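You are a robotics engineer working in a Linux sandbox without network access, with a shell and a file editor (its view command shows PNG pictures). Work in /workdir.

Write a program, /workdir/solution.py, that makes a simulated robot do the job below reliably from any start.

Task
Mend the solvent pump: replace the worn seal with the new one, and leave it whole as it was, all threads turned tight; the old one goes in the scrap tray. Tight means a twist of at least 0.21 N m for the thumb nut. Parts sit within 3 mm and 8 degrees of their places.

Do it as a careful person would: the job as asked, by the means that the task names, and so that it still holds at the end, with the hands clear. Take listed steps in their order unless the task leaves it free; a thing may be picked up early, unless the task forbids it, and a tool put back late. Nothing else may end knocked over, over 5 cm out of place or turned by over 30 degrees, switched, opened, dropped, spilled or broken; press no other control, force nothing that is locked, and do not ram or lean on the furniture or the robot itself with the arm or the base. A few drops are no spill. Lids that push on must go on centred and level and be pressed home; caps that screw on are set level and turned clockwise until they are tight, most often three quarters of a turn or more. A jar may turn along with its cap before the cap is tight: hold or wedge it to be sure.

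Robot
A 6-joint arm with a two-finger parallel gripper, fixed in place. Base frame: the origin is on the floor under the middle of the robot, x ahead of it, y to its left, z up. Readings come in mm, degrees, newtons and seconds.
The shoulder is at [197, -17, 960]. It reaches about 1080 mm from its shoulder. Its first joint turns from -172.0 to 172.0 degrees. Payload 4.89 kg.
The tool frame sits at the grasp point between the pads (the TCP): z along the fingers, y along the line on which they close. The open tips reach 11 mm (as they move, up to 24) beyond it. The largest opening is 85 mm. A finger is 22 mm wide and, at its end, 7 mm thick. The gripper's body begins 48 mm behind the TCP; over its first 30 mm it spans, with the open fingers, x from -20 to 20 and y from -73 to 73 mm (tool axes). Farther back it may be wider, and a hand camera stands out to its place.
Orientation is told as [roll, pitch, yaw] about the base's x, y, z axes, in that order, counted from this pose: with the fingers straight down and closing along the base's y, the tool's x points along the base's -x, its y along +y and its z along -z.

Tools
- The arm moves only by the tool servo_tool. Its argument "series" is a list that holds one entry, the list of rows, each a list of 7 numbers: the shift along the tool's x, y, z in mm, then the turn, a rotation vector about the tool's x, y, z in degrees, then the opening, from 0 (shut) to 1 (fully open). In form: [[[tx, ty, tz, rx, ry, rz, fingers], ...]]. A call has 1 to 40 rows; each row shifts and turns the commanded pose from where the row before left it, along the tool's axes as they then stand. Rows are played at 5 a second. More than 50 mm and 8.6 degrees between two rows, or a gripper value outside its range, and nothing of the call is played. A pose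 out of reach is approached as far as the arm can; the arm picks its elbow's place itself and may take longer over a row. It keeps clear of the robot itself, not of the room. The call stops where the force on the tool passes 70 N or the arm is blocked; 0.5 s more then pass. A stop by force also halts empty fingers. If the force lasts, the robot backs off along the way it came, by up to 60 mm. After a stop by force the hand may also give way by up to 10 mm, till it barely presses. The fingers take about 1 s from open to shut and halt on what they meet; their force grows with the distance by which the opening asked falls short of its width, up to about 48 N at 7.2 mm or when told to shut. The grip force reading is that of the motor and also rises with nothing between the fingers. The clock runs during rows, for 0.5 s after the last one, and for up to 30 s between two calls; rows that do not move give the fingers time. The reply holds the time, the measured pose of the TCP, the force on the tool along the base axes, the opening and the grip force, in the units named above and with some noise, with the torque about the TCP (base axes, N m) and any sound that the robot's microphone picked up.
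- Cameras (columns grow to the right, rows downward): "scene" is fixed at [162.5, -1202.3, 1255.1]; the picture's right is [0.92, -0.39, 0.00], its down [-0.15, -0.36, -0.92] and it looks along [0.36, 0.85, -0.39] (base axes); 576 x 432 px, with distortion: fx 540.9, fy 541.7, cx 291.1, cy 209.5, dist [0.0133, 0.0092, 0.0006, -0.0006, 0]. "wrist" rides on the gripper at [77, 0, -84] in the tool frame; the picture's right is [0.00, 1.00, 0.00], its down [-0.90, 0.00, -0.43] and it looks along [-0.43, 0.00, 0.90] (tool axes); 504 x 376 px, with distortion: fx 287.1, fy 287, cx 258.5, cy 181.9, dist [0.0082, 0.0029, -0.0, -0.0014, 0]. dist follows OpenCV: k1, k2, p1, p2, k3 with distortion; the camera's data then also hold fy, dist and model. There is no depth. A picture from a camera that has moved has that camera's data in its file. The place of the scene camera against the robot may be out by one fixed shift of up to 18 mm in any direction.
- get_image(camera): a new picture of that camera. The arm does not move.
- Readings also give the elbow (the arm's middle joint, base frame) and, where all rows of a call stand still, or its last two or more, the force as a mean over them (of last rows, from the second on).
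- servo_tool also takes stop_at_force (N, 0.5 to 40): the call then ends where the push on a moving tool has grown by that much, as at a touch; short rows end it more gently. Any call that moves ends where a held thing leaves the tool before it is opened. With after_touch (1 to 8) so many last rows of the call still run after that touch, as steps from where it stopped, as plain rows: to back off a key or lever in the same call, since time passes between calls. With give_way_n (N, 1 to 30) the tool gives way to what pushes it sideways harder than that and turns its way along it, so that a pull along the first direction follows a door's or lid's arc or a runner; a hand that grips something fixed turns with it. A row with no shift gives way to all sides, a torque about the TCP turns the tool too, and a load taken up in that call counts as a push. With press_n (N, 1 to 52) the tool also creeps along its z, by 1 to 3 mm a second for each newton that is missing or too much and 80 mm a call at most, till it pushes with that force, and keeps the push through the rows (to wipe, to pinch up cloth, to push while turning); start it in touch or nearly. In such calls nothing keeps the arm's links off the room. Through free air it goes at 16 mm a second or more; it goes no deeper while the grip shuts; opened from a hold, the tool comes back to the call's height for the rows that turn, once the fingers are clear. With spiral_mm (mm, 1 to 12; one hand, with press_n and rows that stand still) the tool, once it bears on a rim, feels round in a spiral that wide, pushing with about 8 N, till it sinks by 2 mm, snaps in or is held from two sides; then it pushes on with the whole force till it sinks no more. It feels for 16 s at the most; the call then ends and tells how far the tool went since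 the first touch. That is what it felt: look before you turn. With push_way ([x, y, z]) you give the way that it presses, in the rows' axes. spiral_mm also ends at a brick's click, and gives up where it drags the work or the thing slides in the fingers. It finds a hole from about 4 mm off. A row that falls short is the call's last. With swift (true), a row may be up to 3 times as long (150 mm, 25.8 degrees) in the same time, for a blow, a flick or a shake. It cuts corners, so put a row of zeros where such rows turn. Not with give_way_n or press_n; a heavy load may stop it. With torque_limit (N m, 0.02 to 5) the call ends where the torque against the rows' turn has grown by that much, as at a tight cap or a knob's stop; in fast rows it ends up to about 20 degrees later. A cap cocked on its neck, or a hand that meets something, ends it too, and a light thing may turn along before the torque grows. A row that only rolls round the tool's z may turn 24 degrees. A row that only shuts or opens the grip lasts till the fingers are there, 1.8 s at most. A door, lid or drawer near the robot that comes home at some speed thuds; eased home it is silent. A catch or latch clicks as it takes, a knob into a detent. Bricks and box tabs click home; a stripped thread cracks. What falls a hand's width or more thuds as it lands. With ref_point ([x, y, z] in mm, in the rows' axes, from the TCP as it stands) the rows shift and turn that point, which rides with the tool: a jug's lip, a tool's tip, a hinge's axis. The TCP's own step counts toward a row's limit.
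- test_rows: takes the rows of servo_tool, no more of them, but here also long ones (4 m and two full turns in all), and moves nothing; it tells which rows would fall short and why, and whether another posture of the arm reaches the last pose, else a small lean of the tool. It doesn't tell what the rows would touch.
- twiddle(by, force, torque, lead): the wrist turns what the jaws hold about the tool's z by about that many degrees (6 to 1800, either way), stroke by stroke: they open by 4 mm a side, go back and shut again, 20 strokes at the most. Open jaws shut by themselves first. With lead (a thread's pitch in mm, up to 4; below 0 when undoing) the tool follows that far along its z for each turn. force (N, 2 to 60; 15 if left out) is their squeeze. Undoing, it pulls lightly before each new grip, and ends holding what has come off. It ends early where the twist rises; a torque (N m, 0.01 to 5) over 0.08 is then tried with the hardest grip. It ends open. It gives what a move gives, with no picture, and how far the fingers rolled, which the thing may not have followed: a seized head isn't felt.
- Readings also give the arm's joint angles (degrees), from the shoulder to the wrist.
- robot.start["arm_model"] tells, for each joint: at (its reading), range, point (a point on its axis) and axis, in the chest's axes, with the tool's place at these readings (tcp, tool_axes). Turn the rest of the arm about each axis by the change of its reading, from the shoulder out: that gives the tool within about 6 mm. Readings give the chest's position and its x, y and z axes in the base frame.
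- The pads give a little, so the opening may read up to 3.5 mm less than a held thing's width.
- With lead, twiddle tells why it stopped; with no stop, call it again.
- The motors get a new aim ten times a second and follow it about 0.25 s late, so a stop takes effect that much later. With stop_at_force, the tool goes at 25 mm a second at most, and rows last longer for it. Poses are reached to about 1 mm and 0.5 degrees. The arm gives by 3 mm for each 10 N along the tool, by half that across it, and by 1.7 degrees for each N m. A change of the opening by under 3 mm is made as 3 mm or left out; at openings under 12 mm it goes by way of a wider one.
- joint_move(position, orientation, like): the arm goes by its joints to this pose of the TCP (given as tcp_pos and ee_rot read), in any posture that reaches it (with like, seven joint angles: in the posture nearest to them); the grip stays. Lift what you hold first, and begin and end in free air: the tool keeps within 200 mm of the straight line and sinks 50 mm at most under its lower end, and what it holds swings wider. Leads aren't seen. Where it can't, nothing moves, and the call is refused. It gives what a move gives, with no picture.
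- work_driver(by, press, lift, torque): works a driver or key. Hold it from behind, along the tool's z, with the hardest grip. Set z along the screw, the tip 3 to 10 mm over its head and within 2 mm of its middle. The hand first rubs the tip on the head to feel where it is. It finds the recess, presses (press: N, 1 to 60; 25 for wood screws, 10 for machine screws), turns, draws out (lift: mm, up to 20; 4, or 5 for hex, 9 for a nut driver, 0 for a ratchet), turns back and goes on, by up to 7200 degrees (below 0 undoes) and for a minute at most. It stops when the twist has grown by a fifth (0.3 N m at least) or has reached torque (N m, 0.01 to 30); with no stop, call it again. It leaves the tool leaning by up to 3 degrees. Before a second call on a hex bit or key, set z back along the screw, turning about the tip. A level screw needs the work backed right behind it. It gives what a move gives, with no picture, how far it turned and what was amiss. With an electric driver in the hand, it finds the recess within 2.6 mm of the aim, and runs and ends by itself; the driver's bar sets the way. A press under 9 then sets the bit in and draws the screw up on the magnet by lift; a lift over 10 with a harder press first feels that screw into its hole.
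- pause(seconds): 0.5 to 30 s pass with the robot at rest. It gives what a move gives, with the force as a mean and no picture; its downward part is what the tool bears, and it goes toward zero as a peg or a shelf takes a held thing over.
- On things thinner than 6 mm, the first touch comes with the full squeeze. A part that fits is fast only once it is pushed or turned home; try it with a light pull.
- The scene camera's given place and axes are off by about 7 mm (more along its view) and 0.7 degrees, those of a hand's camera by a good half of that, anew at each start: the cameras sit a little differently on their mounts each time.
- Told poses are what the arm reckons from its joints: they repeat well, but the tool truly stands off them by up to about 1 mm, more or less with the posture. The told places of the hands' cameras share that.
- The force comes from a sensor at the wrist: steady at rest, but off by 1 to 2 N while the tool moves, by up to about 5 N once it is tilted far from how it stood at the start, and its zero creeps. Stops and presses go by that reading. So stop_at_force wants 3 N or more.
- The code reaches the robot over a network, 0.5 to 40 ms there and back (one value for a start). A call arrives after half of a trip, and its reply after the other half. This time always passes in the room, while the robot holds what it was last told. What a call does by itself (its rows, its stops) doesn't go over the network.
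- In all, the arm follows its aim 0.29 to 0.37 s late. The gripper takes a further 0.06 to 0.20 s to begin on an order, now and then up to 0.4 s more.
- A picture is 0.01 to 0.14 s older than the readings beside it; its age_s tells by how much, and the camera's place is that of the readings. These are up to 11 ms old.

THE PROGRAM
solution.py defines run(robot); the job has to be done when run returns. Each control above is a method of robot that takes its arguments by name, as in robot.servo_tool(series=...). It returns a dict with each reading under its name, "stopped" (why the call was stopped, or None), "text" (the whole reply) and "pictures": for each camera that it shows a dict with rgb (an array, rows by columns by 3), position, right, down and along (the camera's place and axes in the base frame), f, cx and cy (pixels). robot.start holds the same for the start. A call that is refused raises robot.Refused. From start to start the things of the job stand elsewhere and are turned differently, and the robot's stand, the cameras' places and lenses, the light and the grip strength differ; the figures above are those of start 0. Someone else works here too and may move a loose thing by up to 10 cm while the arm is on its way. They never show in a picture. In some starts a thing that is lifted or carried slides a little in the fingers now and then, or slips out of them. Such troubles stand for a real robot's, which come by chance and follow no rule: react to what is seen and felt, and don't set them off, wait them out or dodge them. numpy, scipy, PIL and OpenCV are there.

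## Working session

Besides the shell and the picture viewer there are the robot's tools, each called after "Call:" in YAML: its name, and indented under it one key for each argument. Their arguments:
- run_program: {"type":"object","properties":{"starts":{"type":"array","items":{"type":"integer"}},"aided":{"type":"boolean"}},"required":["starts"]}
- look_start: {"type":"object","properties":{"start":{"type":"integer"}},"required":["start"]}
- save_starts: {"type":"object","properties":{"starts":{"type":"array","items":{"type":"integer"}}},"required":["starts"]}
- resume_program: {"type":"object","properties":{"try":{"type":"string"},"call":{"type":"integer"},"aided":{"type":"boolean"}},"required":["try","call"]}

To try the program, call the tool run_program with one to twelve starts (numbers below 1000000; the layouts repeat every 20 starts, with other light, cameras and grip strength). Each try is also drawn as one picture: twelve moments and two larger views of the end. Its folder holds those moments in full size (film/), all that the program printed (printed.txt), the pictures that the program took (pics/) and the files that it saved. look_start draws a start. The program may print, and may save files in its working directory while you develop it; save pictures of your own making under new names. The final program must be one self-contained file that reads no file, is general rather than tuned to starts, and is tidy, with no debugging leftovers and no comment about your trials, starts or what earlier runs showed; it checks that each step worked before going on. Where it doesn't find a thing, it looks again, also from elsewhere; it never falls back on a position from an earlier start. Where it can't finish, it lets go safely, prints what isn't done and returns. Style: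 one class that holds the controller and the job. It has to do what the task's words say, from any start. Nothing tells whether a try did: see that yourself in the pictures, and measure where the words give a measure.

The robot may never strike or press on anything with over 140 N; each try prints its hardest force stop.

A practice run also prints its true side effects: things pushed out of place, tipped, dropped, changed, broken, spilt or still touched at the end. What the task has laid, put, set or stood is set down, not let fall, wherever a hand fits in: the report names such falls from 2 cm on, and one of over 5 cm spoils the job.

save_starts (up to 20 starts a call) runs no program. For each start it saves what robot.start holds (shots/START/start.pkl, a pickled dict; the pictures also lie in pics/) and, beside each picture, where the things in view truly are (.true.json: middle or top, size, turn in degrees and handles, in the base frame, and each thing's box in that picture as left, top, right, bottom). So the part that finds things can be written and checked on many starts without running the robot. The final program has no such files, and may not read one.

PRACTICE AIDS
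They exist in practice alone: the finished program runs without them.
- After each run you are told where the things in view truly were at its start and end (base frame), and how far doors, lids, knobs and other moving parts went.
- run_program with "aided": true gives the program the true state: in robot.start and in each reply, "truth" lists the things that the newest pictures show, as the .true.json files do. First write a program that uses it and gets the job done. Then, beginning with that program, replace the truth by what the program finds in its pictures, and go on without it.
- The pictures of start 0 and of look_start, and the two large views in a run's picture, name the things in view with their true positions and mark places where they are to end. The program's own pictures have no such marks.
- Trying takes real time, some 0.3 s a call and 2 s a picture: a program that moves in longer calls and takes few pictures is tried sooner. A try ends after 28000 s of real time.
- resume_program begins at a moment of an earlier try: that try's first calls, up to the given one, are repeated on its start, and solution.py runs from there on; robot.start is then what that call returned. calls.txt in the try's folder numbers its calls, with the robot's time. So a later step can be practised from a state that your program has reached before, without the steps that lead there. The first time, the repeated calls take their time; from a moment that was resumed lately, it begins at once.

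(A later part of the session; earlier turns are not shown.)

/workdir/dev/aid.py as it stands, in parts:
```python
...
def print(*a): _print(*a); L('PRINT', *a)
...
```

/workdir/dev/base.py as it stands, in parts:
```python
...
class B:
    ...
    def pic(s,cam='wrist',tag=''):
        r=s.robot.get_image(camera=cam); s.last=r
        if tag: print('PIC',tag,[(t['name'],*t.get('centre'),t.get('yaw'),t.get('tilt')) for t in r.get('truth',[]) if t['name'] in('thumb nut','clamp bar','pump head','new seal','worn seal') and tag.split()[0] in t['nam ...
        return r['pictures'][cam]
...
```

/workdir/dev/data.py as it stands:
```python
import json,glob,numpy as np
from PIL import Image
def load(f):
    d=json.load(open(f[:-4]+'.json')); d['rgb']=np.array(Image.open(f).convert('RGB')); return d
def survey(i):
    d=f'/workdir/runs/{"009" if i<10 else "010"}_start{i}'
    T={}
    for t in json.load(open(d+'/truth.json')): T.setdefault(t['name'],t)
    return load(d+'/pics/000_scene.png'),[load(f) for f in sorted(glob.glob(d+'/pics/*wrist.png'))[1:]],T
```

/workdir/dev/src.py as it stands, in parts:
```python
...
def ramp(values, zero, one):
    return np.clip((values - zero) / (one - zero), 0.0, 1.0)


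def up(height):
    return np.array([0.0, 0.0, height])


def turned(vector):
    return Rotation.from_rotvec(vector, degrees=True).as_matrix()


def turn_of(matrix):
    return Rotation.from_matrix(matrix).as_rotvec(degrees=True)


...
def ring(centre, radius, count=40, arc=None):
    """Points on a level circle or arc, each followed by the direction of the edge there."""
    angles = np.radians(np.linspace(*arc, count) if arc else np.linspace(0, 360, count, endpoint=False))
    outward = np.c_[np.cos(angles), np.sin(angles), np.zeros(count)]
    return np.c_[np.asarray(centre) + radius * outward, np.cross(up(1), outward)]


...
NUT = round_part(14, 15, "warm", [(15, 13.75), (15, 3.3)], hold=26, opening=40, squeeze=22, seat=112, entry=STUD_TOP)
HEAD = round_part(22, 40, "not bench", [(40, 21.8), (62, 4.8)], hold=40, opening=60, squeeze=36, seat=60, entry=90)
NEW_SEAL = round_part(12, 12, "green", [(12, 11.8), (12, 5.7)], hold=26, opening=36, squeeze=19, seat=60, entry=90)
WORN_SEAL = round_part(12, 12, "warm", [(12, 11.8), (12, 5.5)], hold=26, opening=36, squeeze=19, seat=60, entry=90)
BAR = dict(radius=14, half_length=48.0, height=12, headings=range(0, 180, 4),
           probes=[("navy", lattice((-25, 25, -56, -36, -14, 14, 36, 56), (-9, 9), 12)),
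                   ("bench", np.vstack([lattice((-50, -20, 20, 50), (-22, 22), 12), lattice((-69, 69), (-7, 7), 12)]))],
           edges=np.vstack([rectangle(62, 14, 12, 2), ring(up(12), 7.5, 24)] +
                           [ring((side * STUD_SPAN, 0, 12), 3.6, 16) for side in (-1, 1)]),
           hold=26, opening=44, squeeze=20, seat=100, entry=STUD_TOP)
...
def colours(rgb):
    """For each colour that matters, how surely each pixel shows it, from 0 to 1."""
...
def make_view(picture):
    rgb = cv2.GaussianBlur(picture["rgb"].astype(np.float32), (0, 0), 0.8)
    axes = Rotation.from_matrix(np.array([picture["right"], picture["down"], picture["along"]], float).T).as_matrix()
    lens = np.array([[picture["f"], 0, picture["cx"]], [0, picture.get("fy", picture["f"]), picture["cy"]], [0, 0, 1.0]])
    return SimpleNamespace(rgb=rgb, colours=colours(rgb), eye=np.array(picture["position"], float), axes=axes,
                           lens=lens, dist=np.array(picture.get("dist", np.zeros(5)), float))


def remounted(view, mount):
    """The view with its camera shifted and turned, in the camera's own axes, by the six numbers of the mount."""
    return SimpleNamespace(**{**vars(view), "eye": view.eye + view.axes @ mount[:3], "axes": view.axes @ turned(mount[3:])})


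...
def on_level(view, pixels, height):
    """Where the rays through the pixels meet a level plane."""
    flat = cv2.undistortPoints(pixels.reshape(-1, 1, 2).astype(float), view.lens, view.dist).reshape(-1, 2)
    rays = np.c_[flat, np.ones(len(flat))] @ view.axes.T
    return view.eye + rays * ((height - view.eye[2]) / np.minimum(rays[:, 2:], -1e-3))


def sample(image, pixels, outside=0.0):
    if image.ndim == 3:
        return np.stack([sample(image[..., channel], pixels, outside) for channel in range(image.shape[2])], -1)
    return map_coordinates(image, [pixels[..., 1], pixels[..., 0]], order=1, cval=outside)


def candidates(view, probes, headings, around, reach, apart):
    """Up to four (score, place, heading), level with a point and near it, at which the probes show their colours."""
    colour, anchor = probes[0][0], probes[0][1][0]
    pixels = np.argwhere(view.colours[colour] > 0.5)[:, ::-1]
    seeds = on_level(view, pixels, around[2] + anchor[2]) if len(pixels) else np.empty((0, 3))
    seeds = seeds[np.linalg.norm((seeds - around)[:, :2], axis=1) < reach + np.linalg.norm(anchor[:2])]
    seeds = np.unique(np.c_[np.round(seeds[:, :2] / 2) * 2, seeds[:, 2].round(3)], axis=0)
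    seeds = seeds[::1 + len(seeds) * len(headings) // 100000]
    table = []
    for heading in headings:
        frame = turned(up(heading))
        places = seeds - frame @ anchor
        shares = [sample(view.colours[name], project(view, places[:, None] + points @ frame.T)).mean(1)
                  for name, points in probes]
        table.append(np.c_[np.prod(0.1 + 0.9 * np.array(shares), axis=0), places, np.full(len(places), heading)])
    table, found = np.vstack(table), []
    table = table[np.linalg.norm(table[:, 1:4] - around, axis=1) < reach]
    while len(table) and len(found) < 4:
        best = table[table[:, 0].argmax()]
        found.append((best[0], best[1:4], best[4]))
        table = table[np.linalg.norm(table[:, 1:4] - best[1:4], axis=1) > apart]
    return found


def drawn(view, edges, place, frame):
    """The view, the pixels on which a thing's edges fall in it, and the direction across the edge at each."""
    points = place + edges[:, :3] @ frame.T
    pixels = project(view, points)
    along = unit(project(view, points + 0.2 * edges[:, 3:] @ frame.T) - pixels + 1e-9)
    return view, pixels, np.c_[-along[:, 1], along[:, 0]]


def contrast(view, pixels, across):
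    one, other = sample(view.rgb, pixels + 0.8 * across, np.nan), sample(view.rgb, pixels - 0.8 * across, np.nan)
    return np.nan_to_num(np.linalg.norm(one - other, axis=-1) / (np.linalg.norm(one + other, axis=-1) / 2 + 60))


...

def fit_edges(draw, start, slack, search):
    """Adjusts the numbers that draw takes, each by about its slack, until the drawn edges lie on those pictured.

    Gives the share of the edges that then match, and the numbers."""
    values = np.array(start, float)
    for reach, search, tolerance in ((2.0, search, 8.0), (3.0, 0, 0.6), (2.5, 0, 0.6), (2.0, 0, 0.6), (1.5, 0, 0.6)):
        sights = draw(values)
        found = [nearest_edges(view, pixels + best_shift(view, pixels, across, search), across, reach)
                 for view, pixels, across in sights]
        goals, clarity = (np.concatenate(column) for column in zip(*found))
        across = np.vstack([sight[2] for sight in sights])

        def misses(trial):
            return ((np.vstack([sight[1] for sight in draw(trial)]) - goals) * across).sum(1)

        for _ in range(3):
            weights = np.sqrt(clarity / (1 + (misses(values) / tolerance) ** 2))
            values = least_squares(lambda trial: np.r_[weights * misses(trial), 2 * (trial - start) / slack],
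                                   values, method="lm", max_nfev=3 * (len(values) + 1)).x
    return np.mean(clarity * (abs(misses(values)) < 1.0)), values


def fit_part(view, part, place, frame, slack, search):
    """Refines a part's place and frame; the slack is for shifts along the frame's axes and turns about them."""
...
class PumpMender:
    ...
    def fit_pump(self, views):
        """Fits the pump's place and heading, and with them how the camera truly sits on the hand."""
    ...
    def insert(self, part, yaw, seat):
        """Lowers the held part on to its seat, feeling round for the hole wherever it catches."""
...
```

```bash
cd /workdir && grep -ci crack runs/012_start*/log.txt
sed -n '/take_off clamp/,/scrap worn/p' runs/011_start1/log.txt | cut -c1-330 | grep -v "^PARK" | head -60
```

```text
runs/012_start0/log.txt:0
runs/012_start1/log.txt:0
===== take_off clamp bar
#142 servo 13  t 284.6 [553.7, -349.2, 1076.0] [0.0, -0.1, -0.1] j6 -48.0 F [0.2, 0.3, -0.1] Tz 0.0 gap 85.1 0.0 
#143 PIC new_seal[614, -218, 746]y68t0 pump_head[515, -350, 831]y-90t0 clamp_bar[515, -351, 846]y-90t0 thumb_nut[547, -201, 747]y-133t0 thumb_nut[584, -490, 747]y-132t0 scrap_tray[593, -647, 752]y-94t0
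#144 servo 13  t 287.9 [514.8, -349.1, 930.7] [0.0, 0.2, -90.3] j6 39.3 F [0.0, -0.6, 0.3] Tz 0.01 gap 43.9 0.0 
#145 servo 3  t 289.1 [514.8, -349.2, 887.1] [0.0, 0.2, -90.3] j6 39.2 F [-0.5, -0.3, 0.3] Tz 0.02 gap 43.9 0.1 
#146 servo 7 {'stop_at_force': 6} t 291.2 [514.7, -349.4, 862.1] [0.0, 0.2, -90.3] j6 39.2 F [0.1, -0.4, 0.0] Tz 0.02 gap 43.9 0.1 
#147 servo 1  t 293.0 [514.8, -349.3, 863.4] [-0.1, 0.1, -90.3] j6 39.3 F [-1.44, -0.37, 3.91] Tz 0.02 gap 28.1 37.4 
#148 servo 12 {'stop_at_force': 20} t 296.1 [514.7, -348.9, 903.2] [0.0, 0.1, -90.3] j6 39.2 F [0.2, -0.1, -1.1] Tz 0.0 gap 28.1 37.7 
#149 servo 3  t 297.3 [514.5, -349.0, 930.3] [0.0, 0.1, -90.3] j6 39.2 F [0.3, -0.2, -1.3] Tz -0.01 gap 28.1 37.8 
#150 servo 9  t 299.4 [493.8, -538.1, 930.7] [0.2, 0.1, -90.2] j6 27.9 F [-0.2, -0.2, 0.2] Tz 0.0 gap 17.5 0.0 stopped in row 9: the held thing left the tool; the commanded pose is now the measured one heard: thud
PRINT Setback: the clamp bar slipped out of the fingers.
===== take_off pump head
#151 servo 13  t 302.7 [555.3, -349.8, 1075.5] [-0.2, -0.1, -0.3] j6 -47.7 F [-0.1, 0.1, 0.0] Tz -0.01 gap 85.1 0.1 
#152 PIC new_seal[614, -218, 746]y68t0 pump_head[515, -350, 831]y-90t0 clamp_bar[454, -504, 754]y-108t90 thumb_nut[547, -201, 747]y-133t0 thumb_nut[584, -490, 747]y-132t0 scrap_tray[593, -647, 752]y-94t0
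#153 servo 13  t 306.0 [515.3, -349.5, 930.3] [-0.1, 0.0, -90.3] j6 39.3 F [0.3, -0.3, 1.1] Tz 0.02 gap 60.4 0.0 
#154 servo 3  t 307.2 [515.3, -349.4, 879.1] [-0.1, 0.0, -90.3] j6 39.3 F [0.4, 0.3, 0.8] Tz 0.0 gap 60.4 0.0 
#155 servo 10 {'stop_at_force': 6} t 309.9 [515.2, -349.4, 834.9] [-0.1, 0.0, -90.3] j6 39.3 F [0.6, -0.2, 0.8] Tz 0.01 gap 60.4 0.2 
#156 servo 1  t 311.7 [515.2, -349.4, 834.9] [-0.1, 0.0, -90.3] j6 39.3 F [0.43, -0.16, 0.78] Tz 0.0 gap 43.9 37.4 
#157 servo 11 {'stop_at_force': 20} t 314.6 [515.1, -349.5, 871.4] [-0.1, 0.0, -90.3] j6 39.3 F [0.2, 0.0, -4.8] Tz 0.0 gap 43.9 37.7 
#158 servo 4  t 316.0 [515.2, -349.5, 930.6] [-0.1, 0.0, -90.3] j6 39.3 F [0.3, -0.5, -4.3] Tz -0.01 gap 43.9 37.9 
#159 servo 8  t 318.2 [465.5, -199.7, 930.2] [-0.1, 0.0, -90.3] j6 46.8 F [0.0, -0.6, -4.1] Tz 0.01 gap 43.9 37.1 
#160 servo 7  t 320.3 [465.5, -199.0, 797.1] [-0.1, 0.0, -90.3] j6 46.9 F [0.5, -0.3, -4.1] Tz 0.02 gap 43.9 37.6 
#161 servo 11 {'stop_at_force': 4} t 322.8 [466.0, -199.5, 775.3] [-0.1, 0.0, -90.3] j6 46.9 F [0.4, -0.7, -2.5] Tz 0.02 gap 43.9 37.7 stopped in row 10: the force on the tool changed by as much as was asked; the commanded pose now lies on the r
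#162 servo 1  t 324.1 [466.0, -199.5, 775.3] [-0.1, 0.0, -90.3] j6 46.9 F [0.26, -0.53, -0.02] Tz 0.02 gap 60.4 0.1 
#163 servo 5  t 325.7 [465.3, -199.4, 930.7] [-0.1, 0.0, -90.3] j6 46.8 F [0.0, 0.1, 0.3] Tz 0.0 gap 60.4 0.0 
===== scrap worn seal
```

View /workdir/runs/011_start1/film.png

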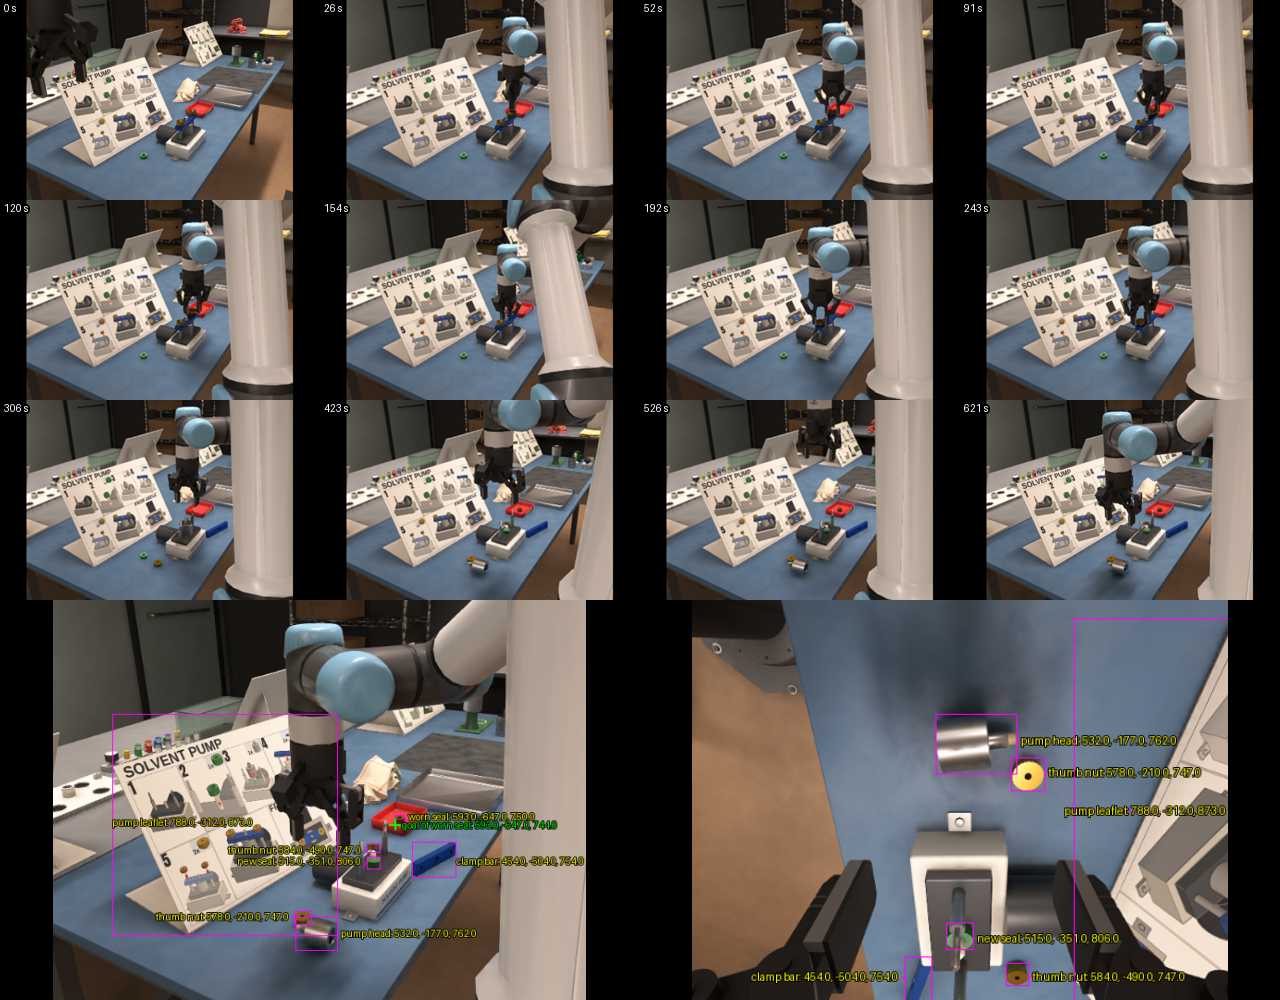

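```bash
cd /workdir && cat >> dev/data.py <<'E'
def meta(run):
    return {m['n']:m for m in map(json.loads,open(f'/workdir/runs/{run}/meta.jsonl'))}
def shot(run,n):
    return load(f'/workdir/runs/{run}/pics/{n:03d}_wrist.png')
E
grep -B3 -m1 "reach 10 False" runs/011_start10/log.txt | cut -c1-300;  grep -B2 "reach 10 False" runs/011_start8/log.txt | cut -c1-330 | head -7; ls runs/011_start10/pics | tail -4; grep -B12 -A3 "does not go on" runs/011_start10/log.txt | cut -c1-250
```

```text
#262 servo 13  t 500.5 [686.5, -211.8, 930.2] [0.0, -0.1, -90.0] j6 59.7 F [0.4, 0.5, 0.1] Tz 0.01 gap 40.8 0.1 
#263 servo 4  t 502.0 [686.9, -212.1, 811.3] [-0.1, -0.1, -90.0] j6 59.6 F [0.2, 0.4, 0.1] Tz 0.02 gap 40.8 0.0 
#264 PIC new_seal[565, -300, 806]y-174t0 pump_head[565, -300, 831]y-88t0 clamp_bar[565, -300, 846]y-91t0 thumb_nut[685, -391, 747]y-137t0 thumb_nut[687, -212, 747]y-136t0 scrap_tray[583, -542, 752]y-102t0
SIGHT right thumb nut reach 10 False  -90.2 err None
#183 servo 5  t 362.4 [685.6, -66.0, 808.5] [-0.1, 0.0, 0.1] j6 -18.4 F [0.4, -0.1, 0.5] Tz 0.01 gap 36.4 0.1 
#184 PIC new_seal[627, -40, 746]y-107t0 pump_head[625, -200, 771]y-90t0 clamp_bar[755, -351, 746]y-90t0 thumb_nut[684, -442, 747]y-136t0 thumb_nut[686, -262, 747]y-135t0
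SIGHT new seal reach 10 False  0.0 err None
--
#258 servo 4  t 487.7 [686.6, -261.6, 811.7] [0.3, -0.2, -89.9] j6 55.8 F [-0.7, 0.0, 0.9] Tz 0.0 gap 40.0 0.1 
#259 PIC new_seal[565, -350, 806]y93t0 pump_head[565, -350, 831]y-90t0 clamp_bar[565, -350, 846]y-90t0 thumb_nut[684, -442, 747]y-136t0 thumb_nut[686, -262, 747]y-135t0 scrap_tray[621, -590, 752]y-123t0
SIGHT right thumb nut reach 10 False  -90.2 err None
340_wrist.json
340_wrist.png
343_wrist.json
343_wrist.png
#210 servo 4  t 406.4 [726.7, -120.1, 850.2] [-0.1, 0.0, 0.0] j6 -21.5 F [-0.2, 0.1, 0.5] Tz 0.01 gap 59.9 0.1 
#211 PIC new_seal[565, -300, 806]y-175t0 pump_head[726, -120, 771]y0t0 clamp_bar[576, -140, 746]y0t0 thumb_nut[685, -391, 747]y-137t0 thumb_nut[687, -212, 747]y-136t0
SIGHT pump head reach 10 True [725.8, -120.2, 735.6] -0.2 err [-0.2, -0.2]
#212 servo 2  t 407.6 [725.8, -120.5, 827.4] [-0.1, 0.0, 0.0] j6 -21.6 F [0.1, -0.1, 0.5] Tz 0.01 gap 59.9 0.0 
#213 servo 12 {'stop_at_force': 6} t 410.7 [726.2, -120.5, 775.3] [-0.1, 0.0, 0.0] j6 -21.6 F [0.0, -0.1, 0.5] Tz 0.01 gap 59.9 0.1 
#214 servo 1  t 412.2 [726.2, -120.4, 775.3] [-0.1, 0.0, 0.0] j6 -21.6 F [-0.15, 0.28, 0.69] Tz 0.01 gap 44.0 27.3 
#215 servo 9  t 414.7 [725.7, -120.2, 930.5] [-0.1, 0.0, 0.0] j6 -21.6 F [0.1, 0.3, -4.1] Tz -0.01 gap 44.0 26.9 
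#216 servo 13  t 418.0 [565.1, -300.6, 931.2] [-0.2, 0.1, -90.0] j6 46.1 F [0.3, -0.1, -4.1] Tz 0.0 gap 44.0 25.8 
#217 PIC new_seal[565, -300, 806]y-175t0 pump_head[565, -300, 927]y-90t0 clamp_bar[576, -140, 746]y0t0 thumb_nut[685, -391, 747]y-137t0 thumb_nut[687, -212, 747]y-136t0 worn_seal[585, -541, 750]y0t0 scrap_tray[583, -542, 752]y-102t0
HELD pump head tool [-0.3, -0.1, 41.9] gripped_at 40
#218 servo 4  t 419.6 [565.3, -300.4, 873.7] [-0.2, 0.1, -89.9] j6 46.1 F [0.2, 0.5, -4.0] Tz 0.01 gap 44.0 27.4 
#219 servo 22 {'stop_at_force': 5} t 424.7 [565.4, -300.7, 835.6] [-0.1, 0.1, -89.9] j6 46.0 F [-0.5, 1.2, 0.3] Tz 0.01 gap 44.0 26.7 
PRINT Setback: the pump head does not go on.
#220 servo 6  t 426.6 [565.0, -300.0, 929.8] [-0.2, 0.1, -89.9] j6 46.1 F [0.4, 0.0, -4.5] Tz 0.0 gap 44.0 26.2 
PARK pump head [40.0, 240.0, 0.0] 0
#221 servo 13  t 429.9 [605.5, -60.3, 929.6] [0.0, -0.1, -0.2] j6 -20.3 F [0.0, -0.1, -4.0] Tz 0.0 gap 44.0 33.9 
```

```bash
cd /workdir && cat > /tmp/t7.py <<'E'
import sys,time; sys.path.insert(0,'/workdir/dev')
from src import *; from data import *
tiles=[]
for run,n in (('011_start10',264),('011_start8',259)):
    M=meta(run)[n]; pic=shot(run,n); v=remounted(make_view(pic),np.array(M['mount']))
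    part=SimpleNamespace(**NUT); ar=np.array([*M['tcp'][:2],M['origin'][2]])
    for sc,pl,h in candidates(v,part.probes,part.headings,ar,10,15):
        m,p,f=fit_part(v,part,pl,np.eye(3),(8,8,.1,.1,.1,6),5); print(sc,pl,m,p)
    tiles.append(np.vstack([pic['rgb'],np.uint8(255*np.dstack([v.colours['warm'],v.colours['brass'],v.colours['bench']]))]))
Image.fromarray(np.hstack(tiles)).save('/tmp/m.png')
E
python3 /tmp/t7.py
```

```text
Traceback (most recent call last):
  File "/tmp/t7.py", line 5, in <module>
    M=meta(run)[n]; pic=shot(run,n); v=remounted(make_view(pic),np.array(M['mount']))
                        ~~~~^^^^^^^
  File "/workdir/dev/data.py", line 13, in shot
    return load(f'/workdir/runs/{run}/pics/{n:03d}_wrist.png')
  File "/workdir/dev/data.py", line 4, in load
    d=json.load(open(f[:-4]+'.json')); d['rgb']=np.array(Image.open(f).convert('RGB')); return d
                ~~~~^^^^^^^^^^^^^^^^
FileNotFoundError: [Errno 2] No such file or directory: '/workdir/runs/011_start10/pics/264_wrist.json'
```

View /tmp/m.png

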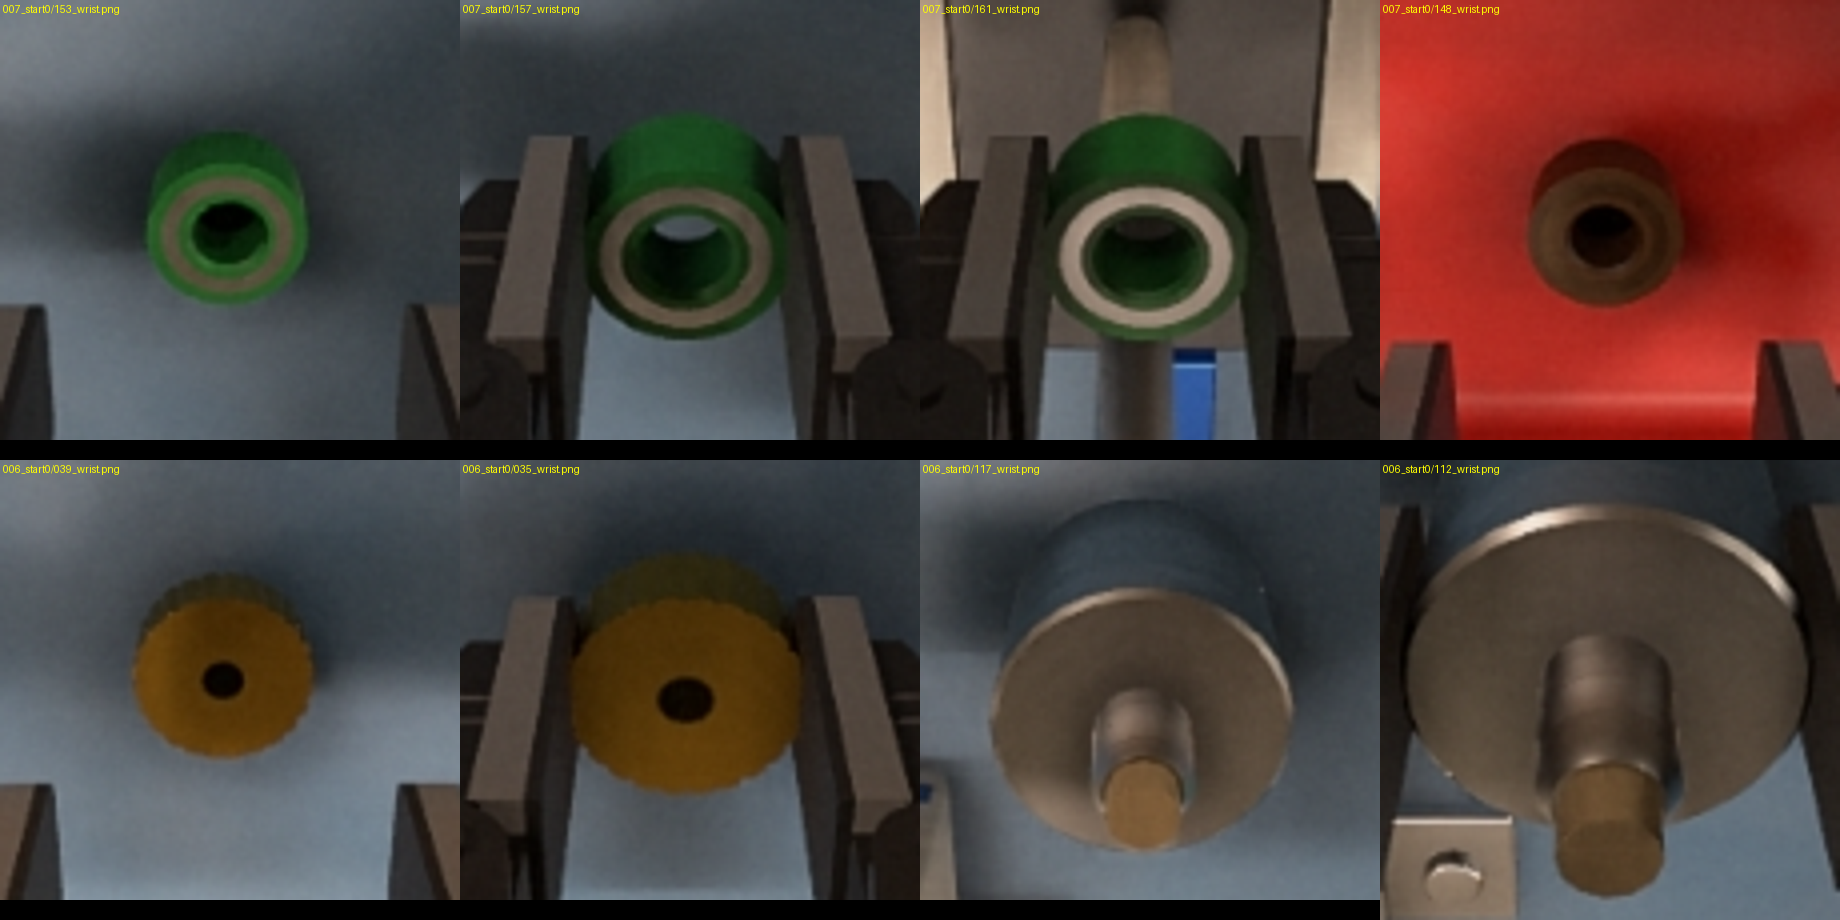

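```bash
cd /workdir && python3 - <<'E'
s=open('dev/data.py').read()
s=s[:s.index('def shot')]+'''def shot_file(run,n):
    fs=[f for f in sorted(glob.glob(f'/workdir/runs/{run}/pics/*.png'),key=lambda f:int(f.split('/')[-1].split('_')[0])) if not f.split('/')[-1].startswith('000')]
    return fs[list(meta(run)).index(n)]
def shot(run,n): return load(shot_file(run,n))
'''
open('dev/data.py','w').write(s)
E
python3 /tmp/t7.py
```

```text
1.0 [ 683.92 -212.    735.6 ] 0.40298507 [ 686.85071953 -212.83203807  735.60072674]
1.0 [ 683.92 -262.    736.2 ] 0.4083297 [ 685.86209463 -262.84105168  736.20052999]
```

View /tmp/m.png

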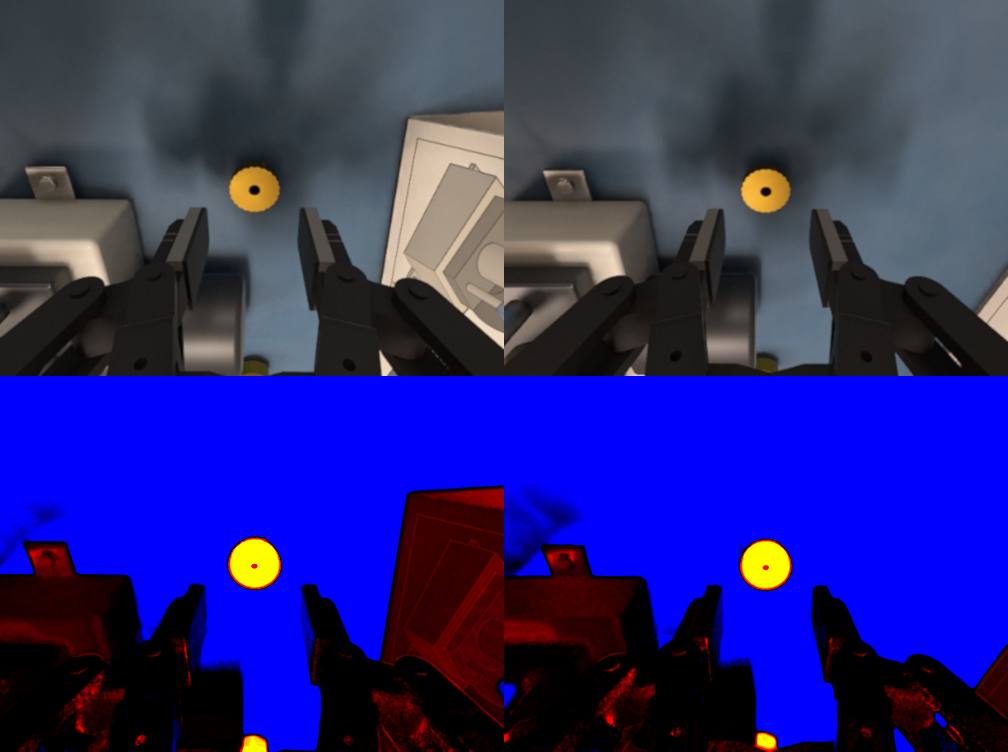

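```bash
cd /workdir && grep -B4 -A4 "head slipped" runs/011_start1/log.txt | cut -c1-330; python3 - <<'E'
s=open('dev/src.py').read()
old=s[s.index('def contrast('):s.index('def fit_edges(')]
new='''def step_across(view, pixels, across):
    """How much the colour changes across each pixel, and how much that is for the brightness there."""
    one, other = sample(view.rgb, pixels + 0.8 * across, np.nan), sample(view.rgb, pixels - 0.8 * across, np.nan)
    change = np.linalg.norm(one - other, axis=-1)
    return np.nan_to_num(change), np.nan_to_num(change / (np.linalg.norm(one + other, axis=-1) / 2 + 60))


def best_shift(view, pixels, across, reach):
    steps = np.arange(-reach, reach + 1.0)
    shifts = np.stack(np.meshgrid(steps, steps), -1).reshape(-1, 2)
    contrast = step_across(view, pixels + shifts[:, None], across)[1]
    return shifts[np.sqrt(np.minimum(contrast, 0.25)).mean(1).argmax()]


def nearest_edges(view, pixels, across, reach):
    """For each pixel, the clearest edge near it in the picture, and how clear that is."""
    steps = np.arange(-reach, reach + 0.01, 0.125)
    change, contrast = step_across(view, pixels[:, None] + steps[:, None] * across[:, None], across[:, None])
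    peaks = np.zeros_like(change)
    peaks[:, 1:-1] = contrast[:, 1:-1] * (change[:, 1:-1] >= np.maximum(change[:, 2:], change[:, :-2]))
    best = (np.sqrt(peaks) * np.exp(-(steps / reach) ** 2)).argmax(1)
    return pixels + steps[best, None] * across, ramp(peaks[np.arange(len(best)), best], 0.025, 0.1)


'''
s=s.replace(old,new)
s=s.replace('''        best = table[table[:, 0].argmax()]
        found.append((best[0], best[1:4], best[4]))
        table = table[np.linalg.norm(table[:, 1:4] - best[1:4], axis=1) > apart]
''','''        best = table[table[:, 0].argmax()]
        near = np.linalg.norm(table[:, 1:4] - best[1:4], axis=1) < apart
        alike = table[near & (table[:, 0] >= 0.97 * best[0]) & (abs(table[:, 4] - best[4]) < 15)].mean(0)
        found.append((best[0], alike[1:4], alike[4]))
        table = table[~near]
''')
open('dev/src.py','w').write(s)
E
cat > /tmp/t8.py <<'E'
import sys,time,pickle; sys.path.insert(0,'/workdir/dev')
from src import *; from data import *
from collections import defaultdict
class R: pass
K={'thumb nut':NUT,'pump head':HEAD,'new seal':NEW_SEAL,'worn seal':WORN_SEAL,'clamp bar':BAR}
RING={'thumb nut':[(15,13.75),(15,3.3),(0,13.8)],'pump head':[(40,21.8),(62,4.8),(0,21.8)],'new seal':[(12,11.8),(12,5.7),(0,11.8),(12,10.2),(12,7.5)]}
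st=defaultdict(list)
for i in (1,6,7,8,10,11):
    run=f'011_start{i}'; Ms=meta(run); r=R(); r.start=pickle.load(open(f'/workdir/shots/{i}/start.pkl','rb')); m=PumpMender(r)
    ns=[n for n in Ms if Ms[n]['cam']=='wrist'][:4]; last=list(Ms.values())[-1]
    m.origin=np.r_[last['origin'][:2],740]; m.heading=last['heading']
    m.fit_pump([make_view(shot(run,n)) for n in ns]); print(i,np.round(m.origin,1),np.round(m.mount,2))
    for n,M in Ms.items():
        if not M['step'].startswith('put_on'): continue
        name=[k for k in K if k in M['step']][0]; part=SimpleNamespace(**K[name])
        T=[t for t in M['truth'] if t['name']==name]
        if not T: continue
        t=min(T,key=lambda t:np.linalg.norm(np.array(t['centre'])-M['tcp']))
        if t['tilt']>3: continue
        true=np.array(t['centre'])-[0,0,{'pump head':31}.get(name,part.height/2)]
        v=remounted(make_view(shot(run,n)),m.mount)
        if M['held']:
            F=Rotation.from_euler('xyz',M['rot'],degrees=True).as_matrix()
            q,p,f=fit_part(v,part,np.array(M['tcp'])-F@up(part.hold),F,(8,.3,4,.1,6,.1),12); kind='held'
            e=np.r_[(p-true)@F,turn_of(F.T@f)[1]]
        elif true[2]<745 and np.linalg.norm(true[:2]-M['tcp'][:2])<15:
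            true[2]=740; c=candidates(v,part.probes,part.headings,true,12,15)
            if not c: print('no cand',run,n); continue
            q,p,f=fit_part(v,part,c[0][1],turned(up(c[0][2])),(8,8,.1,.1,.1,6),5); kind='hover' if M['tcp'][2]<900 else 'high'
            e=np.r_[p-true,c[0][0]]
        else: continue
        st[name,kind].append(np.r_[q,e])
        if kind=='hover' and name in RING:
            out=[]
            for z,rr in RING[name]:
                fc=(v.eye-p); b=np.degrees(np.arctan2(fc[1],fc[0]))
                E=ring(up(z),rr,30) if z else ring(up(0),rr,10,(b-50,b+50))
                _,px,ac=drawn(v,E,p,np.eye(3)); g,cl=nearest_edges(v,px,ac,2.0)
                out.append(np.median(np.linalg.norm(on_level(v,g,740+z)[:,:2]-p[:2],axis=1)))
            st[name,'radii'].append(out)
np.set_printoptions(suppress=True,linewidth=150)
for k,a in sorted(st.items()):
    a=np.array(a); print(k,len(a),'min0',a[:,0].min().round(2),'mean',a.mean(0).round(2),'sd',a.std(0).round(2))
E
python3 /tmp/t8.py
```

```text
#216 servo 2  t 409.0 [466.5, -198.9, 827.4] [0.2, -0.2, -90.1] j6 46.8 F [0.1, -0.4, 0.5] Tz 0.02 gap 60.4 0.0 
#217 servo 12 {'stop_at_force': 6} t 412.0 [466.5, -198.6, 775.7] [0.2, -0.2, -90.1] j6 46.8 F [0.2, -0.1, 1.0] Tz 0.02 gap 60.4 0.0 
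#218 servo 1  t 414.1 [466.3, -198.5, 775.7] [0.2, -0.2, -90.1] j6 46.8 F [-0.2, -0.19, 0.81] Tz 0.03 gap 43.9 37.6 
#219 servo 9  t 416.1 [466.0, -198.7, 929.2] [0.3, -0.1, -90.1] j6 46.7 F [0.4, -0.5, -0.3] Tz 0.0 gap 36.3 0.1 stopped in row 9: the held thing left the tool; the commanded pose is now the measured one
PRINT Setback: the pump head slipped out of the fingers.
#220 servo 13  t 419.4 [465.9, -198.2, 930.6] [0.2, 0.1, -0.2] j6 -43.2 F [0.4, -0.1, 0.0] Tz 0.0 gap 85.1 0.0 
#221 PIC new_seal[515, -351, 806]y-21t0 pump_head[532, -177, 762]y-84t90 clamp_bar[454, -504, 754]y-108t90 thumb_nut[578, -210, 747]y-97t0 thumb_nut[584, -490, 747]y-132t0
SIGHT pump head reach 130 False  -90.1 err None
#222 servo 13  t 422.9 [466.0, -198.3, 1000.4] [0.0, -0.2, -90.2] j6 47.0 F [0.1, 0.0, 0.0] Tz -0.01 gap 85.1 0.0 
1 [ 515.  -349.2  740. ] [ 2.03 -6.66  4.06 -0.29 -0.43  0.04]
6 [ 515.4 -300.3  740. ] [-1.69  0.57  5.45 -0.23  0.05  0.02]
7 [ 615.9 -300.4  740. ] [ 2.04 -0.42 -2.17 -0.23 -0.05 -0.12]
8 [ 564.9 -350.4  740. ] [-1.61  2.53 -5.65 -0.33 -0.2  -0.05]
10 [ 564.9 -300.1  740. ] [ 2.34  4.34 -1.64 -0.13 -0.05 -0.08]
11 [ 415.6 -299.6  740. ] [-2.33 -0.21  1.3  -0.02 -0.34 -0.14]
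('clamp bar', 'held') 5 min0 0.76 mean [ 0.82  0.79  0.49 -0.84 -0.13] sd [0.05 0.45 0.34 0.37 0.2 ]
('clamp bar', 'high') 5 min0 0.97 mean [ 0.99  0.5  -0.07 -0.01  0.94] sd [0.01 0.11 0.43 0.   0.07]
('clamp bar', 'hover') 5 min0 0.71 mean [ 0.81  0.57  0.06 -0.01  0.96] sd [0.07 0.34 0.39 0.01 0.05]
('new seal', 'held') 6 min0 0.44 mean [ 0.59  0.37 -0.01 -0.27  0.18] sd [0.11 1.27 0.42 1.3  1.42]
('new seal', 'high') 11 min0 0.69 mean [ 0.72 -0.34  0.63 -0.    0.98] sd [0.03 0.67 0.76 0.   0.04]
('new seal', 'hover') 11 min0 0.77 mean [ 0.86 -0.05  0.42  0.    0.99] sd [0.06 0.53 0.73 0.   0.03]
('new seal', 'radii') 11 min0 12.03 mean [12.11  5.32 11.83  9.89  6.91] sd [0.05 0.15 0.03 0.05 0.37]
('pump head', 'held') 6 min0 0.6 mean [ 0.77  0.77 -0.05 -1.63  1.3 ] sd [0.1  0.63 0.29 0.34 0.83]
('pump head', 'high') 7 min0 0.82 mean [ 0.87  0.11  0.15 -0.    1.  ] sd [0.04 0.69 0.53 0.   0.  ]
('pump head', 'hover') 7 min0 0.61 mean [ 0.72  0.06  0.19 -0.    1.  ] sd [0.08 0.6  0.46 0.   0.  ]
('pump head', 'radii') 7 min0 21.32 mean [21.55  4.84 21.57] sd [0.14 0.12 0.2 ]
('thumb nut', 'held') 6 min0 0.67 mean [ 0.72  1.84  0.07 -1.01 -1.24] sd [0.05 0.73 0.32 0.5  0.38]
('thumb nut', 'high') 19 min0 0.88 mean [0.95 0.33 0.01 0.   0.99] sd [0.02 0.33 0.38 0.   0.01]
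('thumb nut', 'hover') 19 min0 0.8 mean [0.85 0.29 0.01 0.   0.99] sd [0.02 0.44 0.23 0.   0.05]
('thumb nut', 'radii') 19 min0 13.83 mean [14.02  2.96 12.89] sd [0.08 0.11 0.53]
```

```bash
cd /workdir && wc -l dev/src.py && cat dev/aid.py
```

```text
811 dev/src.py


# ======================= dev harness (not part of the final program)
import json, traceback
_log = open('log.txt', 'w')
_meta = open('meta.jsonl', 'w')
def L(*a): _log.write(' '.join(map(str, a)) + '\n'); _log.flush()
def r1(x): return np.round(np.array(x, float), 1).tolist()
NAMES = ('thumb nut', 'clamp bar', 'pump head', 'new seal', 'worn seal', 'scrap tray')
class Proxy:
    def __init__(s, robot): s._r = robot; s.n = 0; s.start = robot.start; s.Refused = robot.Refused; s.truth = []; s.job = None
    def __getattr__(s, name):
        def call(**k):
            r = getattr(s._r, name)(**k); s.n += 1
            if name == 'get_image':
                s.truth = [t for t in r.get('truth', []) if t['name'] in NAMES]
                j = s.job
                _meta.write(json.dumps(dict(n=s.n, cam=k['camera'], mount=list(j.mount), origin=list(j.origin), heading=float(j.heading), held=j.held and j.held.name,
                    tcp=j.now['tcp_pos'], rot=j.now['ee_rot'], gap=j.now['finger_gap'], step=j.step, truth=s.truth)) + '\n'); _meta.flush()
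                L(f'#{s.n} PIC', ' '.join(f"{t['name'].replace(' ','_')}{[int(c) for c in t['centre']]}y{t['yaw']:.0f}t{t['tilt']}" for t in s.truth))
            else:
                o = {a: b for a, b in k.items() if a != 'series'}
                L(f'#{s.n}', name[:5], len(k['series'][0]) if 'series' in k else '', o or '', 't', r['time_s'], r['tcp_pos'], r['ee_rot'], 'j6', r['joint angles'][-1], 'F', r.get('mean force', r['force']), 'Tz', r['wrist_torque'][2], 'gap', r['finger_gap'], r['grasp_force'], (r['stopped'] or '')[:110],
                  *[l for l in r['text'].splitlines() if any(w in l.lower() for w in ('sound', 'thud', 'click', 'crack', 'microphone', 'spiral', 'sank'))][:2])
            return r
        return call
class Dev(PumpMender):
    step = ''
    def persist(self, action, *things):
        self.step = action.__name__ + ' ' + ' '.join(t.name for t in things); L('=====', self.step)
        return super().persist(action, *things)
    def fit_pump(self, views):
        super().fit_pump(views); L('PUMP', r1(self.origin), round(self.heading, 2), np.round(self.mount, 2))
    def sight(self, part, view, around, reach):
        ok = super().sight(part, view, around, reach)
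        T = [np.array(t['centre'][:2]) for t in self.robot.truth if t['name'] in part.name]
        e = min((part.place[:2] - t for t in T), key=np.linalg.norm) if ok and T else None
        L('SIGHT', part.name, 'reach', reach, ok, r1(part.place) if ok else '', round(part.heading, 1), 'err', r1(e) if e is not None else None)
        return ok
    def held_offset(self, part):
        o = super().held_offset(part); L('HELD', part.name, 'tool', r1(o @ self.axes()), 'gripped_at', part.gripped_at); return o
    def best_grasp(self, part):
        g = super().best_grasp(part); L('GRASP', part.name, r1(g)); return g
    def parking_place(self, part):
        g = super().parking_place(part); L('PARK', part.name, r1((g[0] - self.origin) @ self.frame()), round(g[1])); return g
_print = print
def print(*a): _print(*a); L('PRINT', *a)
def run(robot):
    p = Proxy(robot); job = Dev(p); p.job = job
    try: job.mend()
    except Exception: L(traceback.format_exc()); raise
    L('END t', job.now['time_s'])
```

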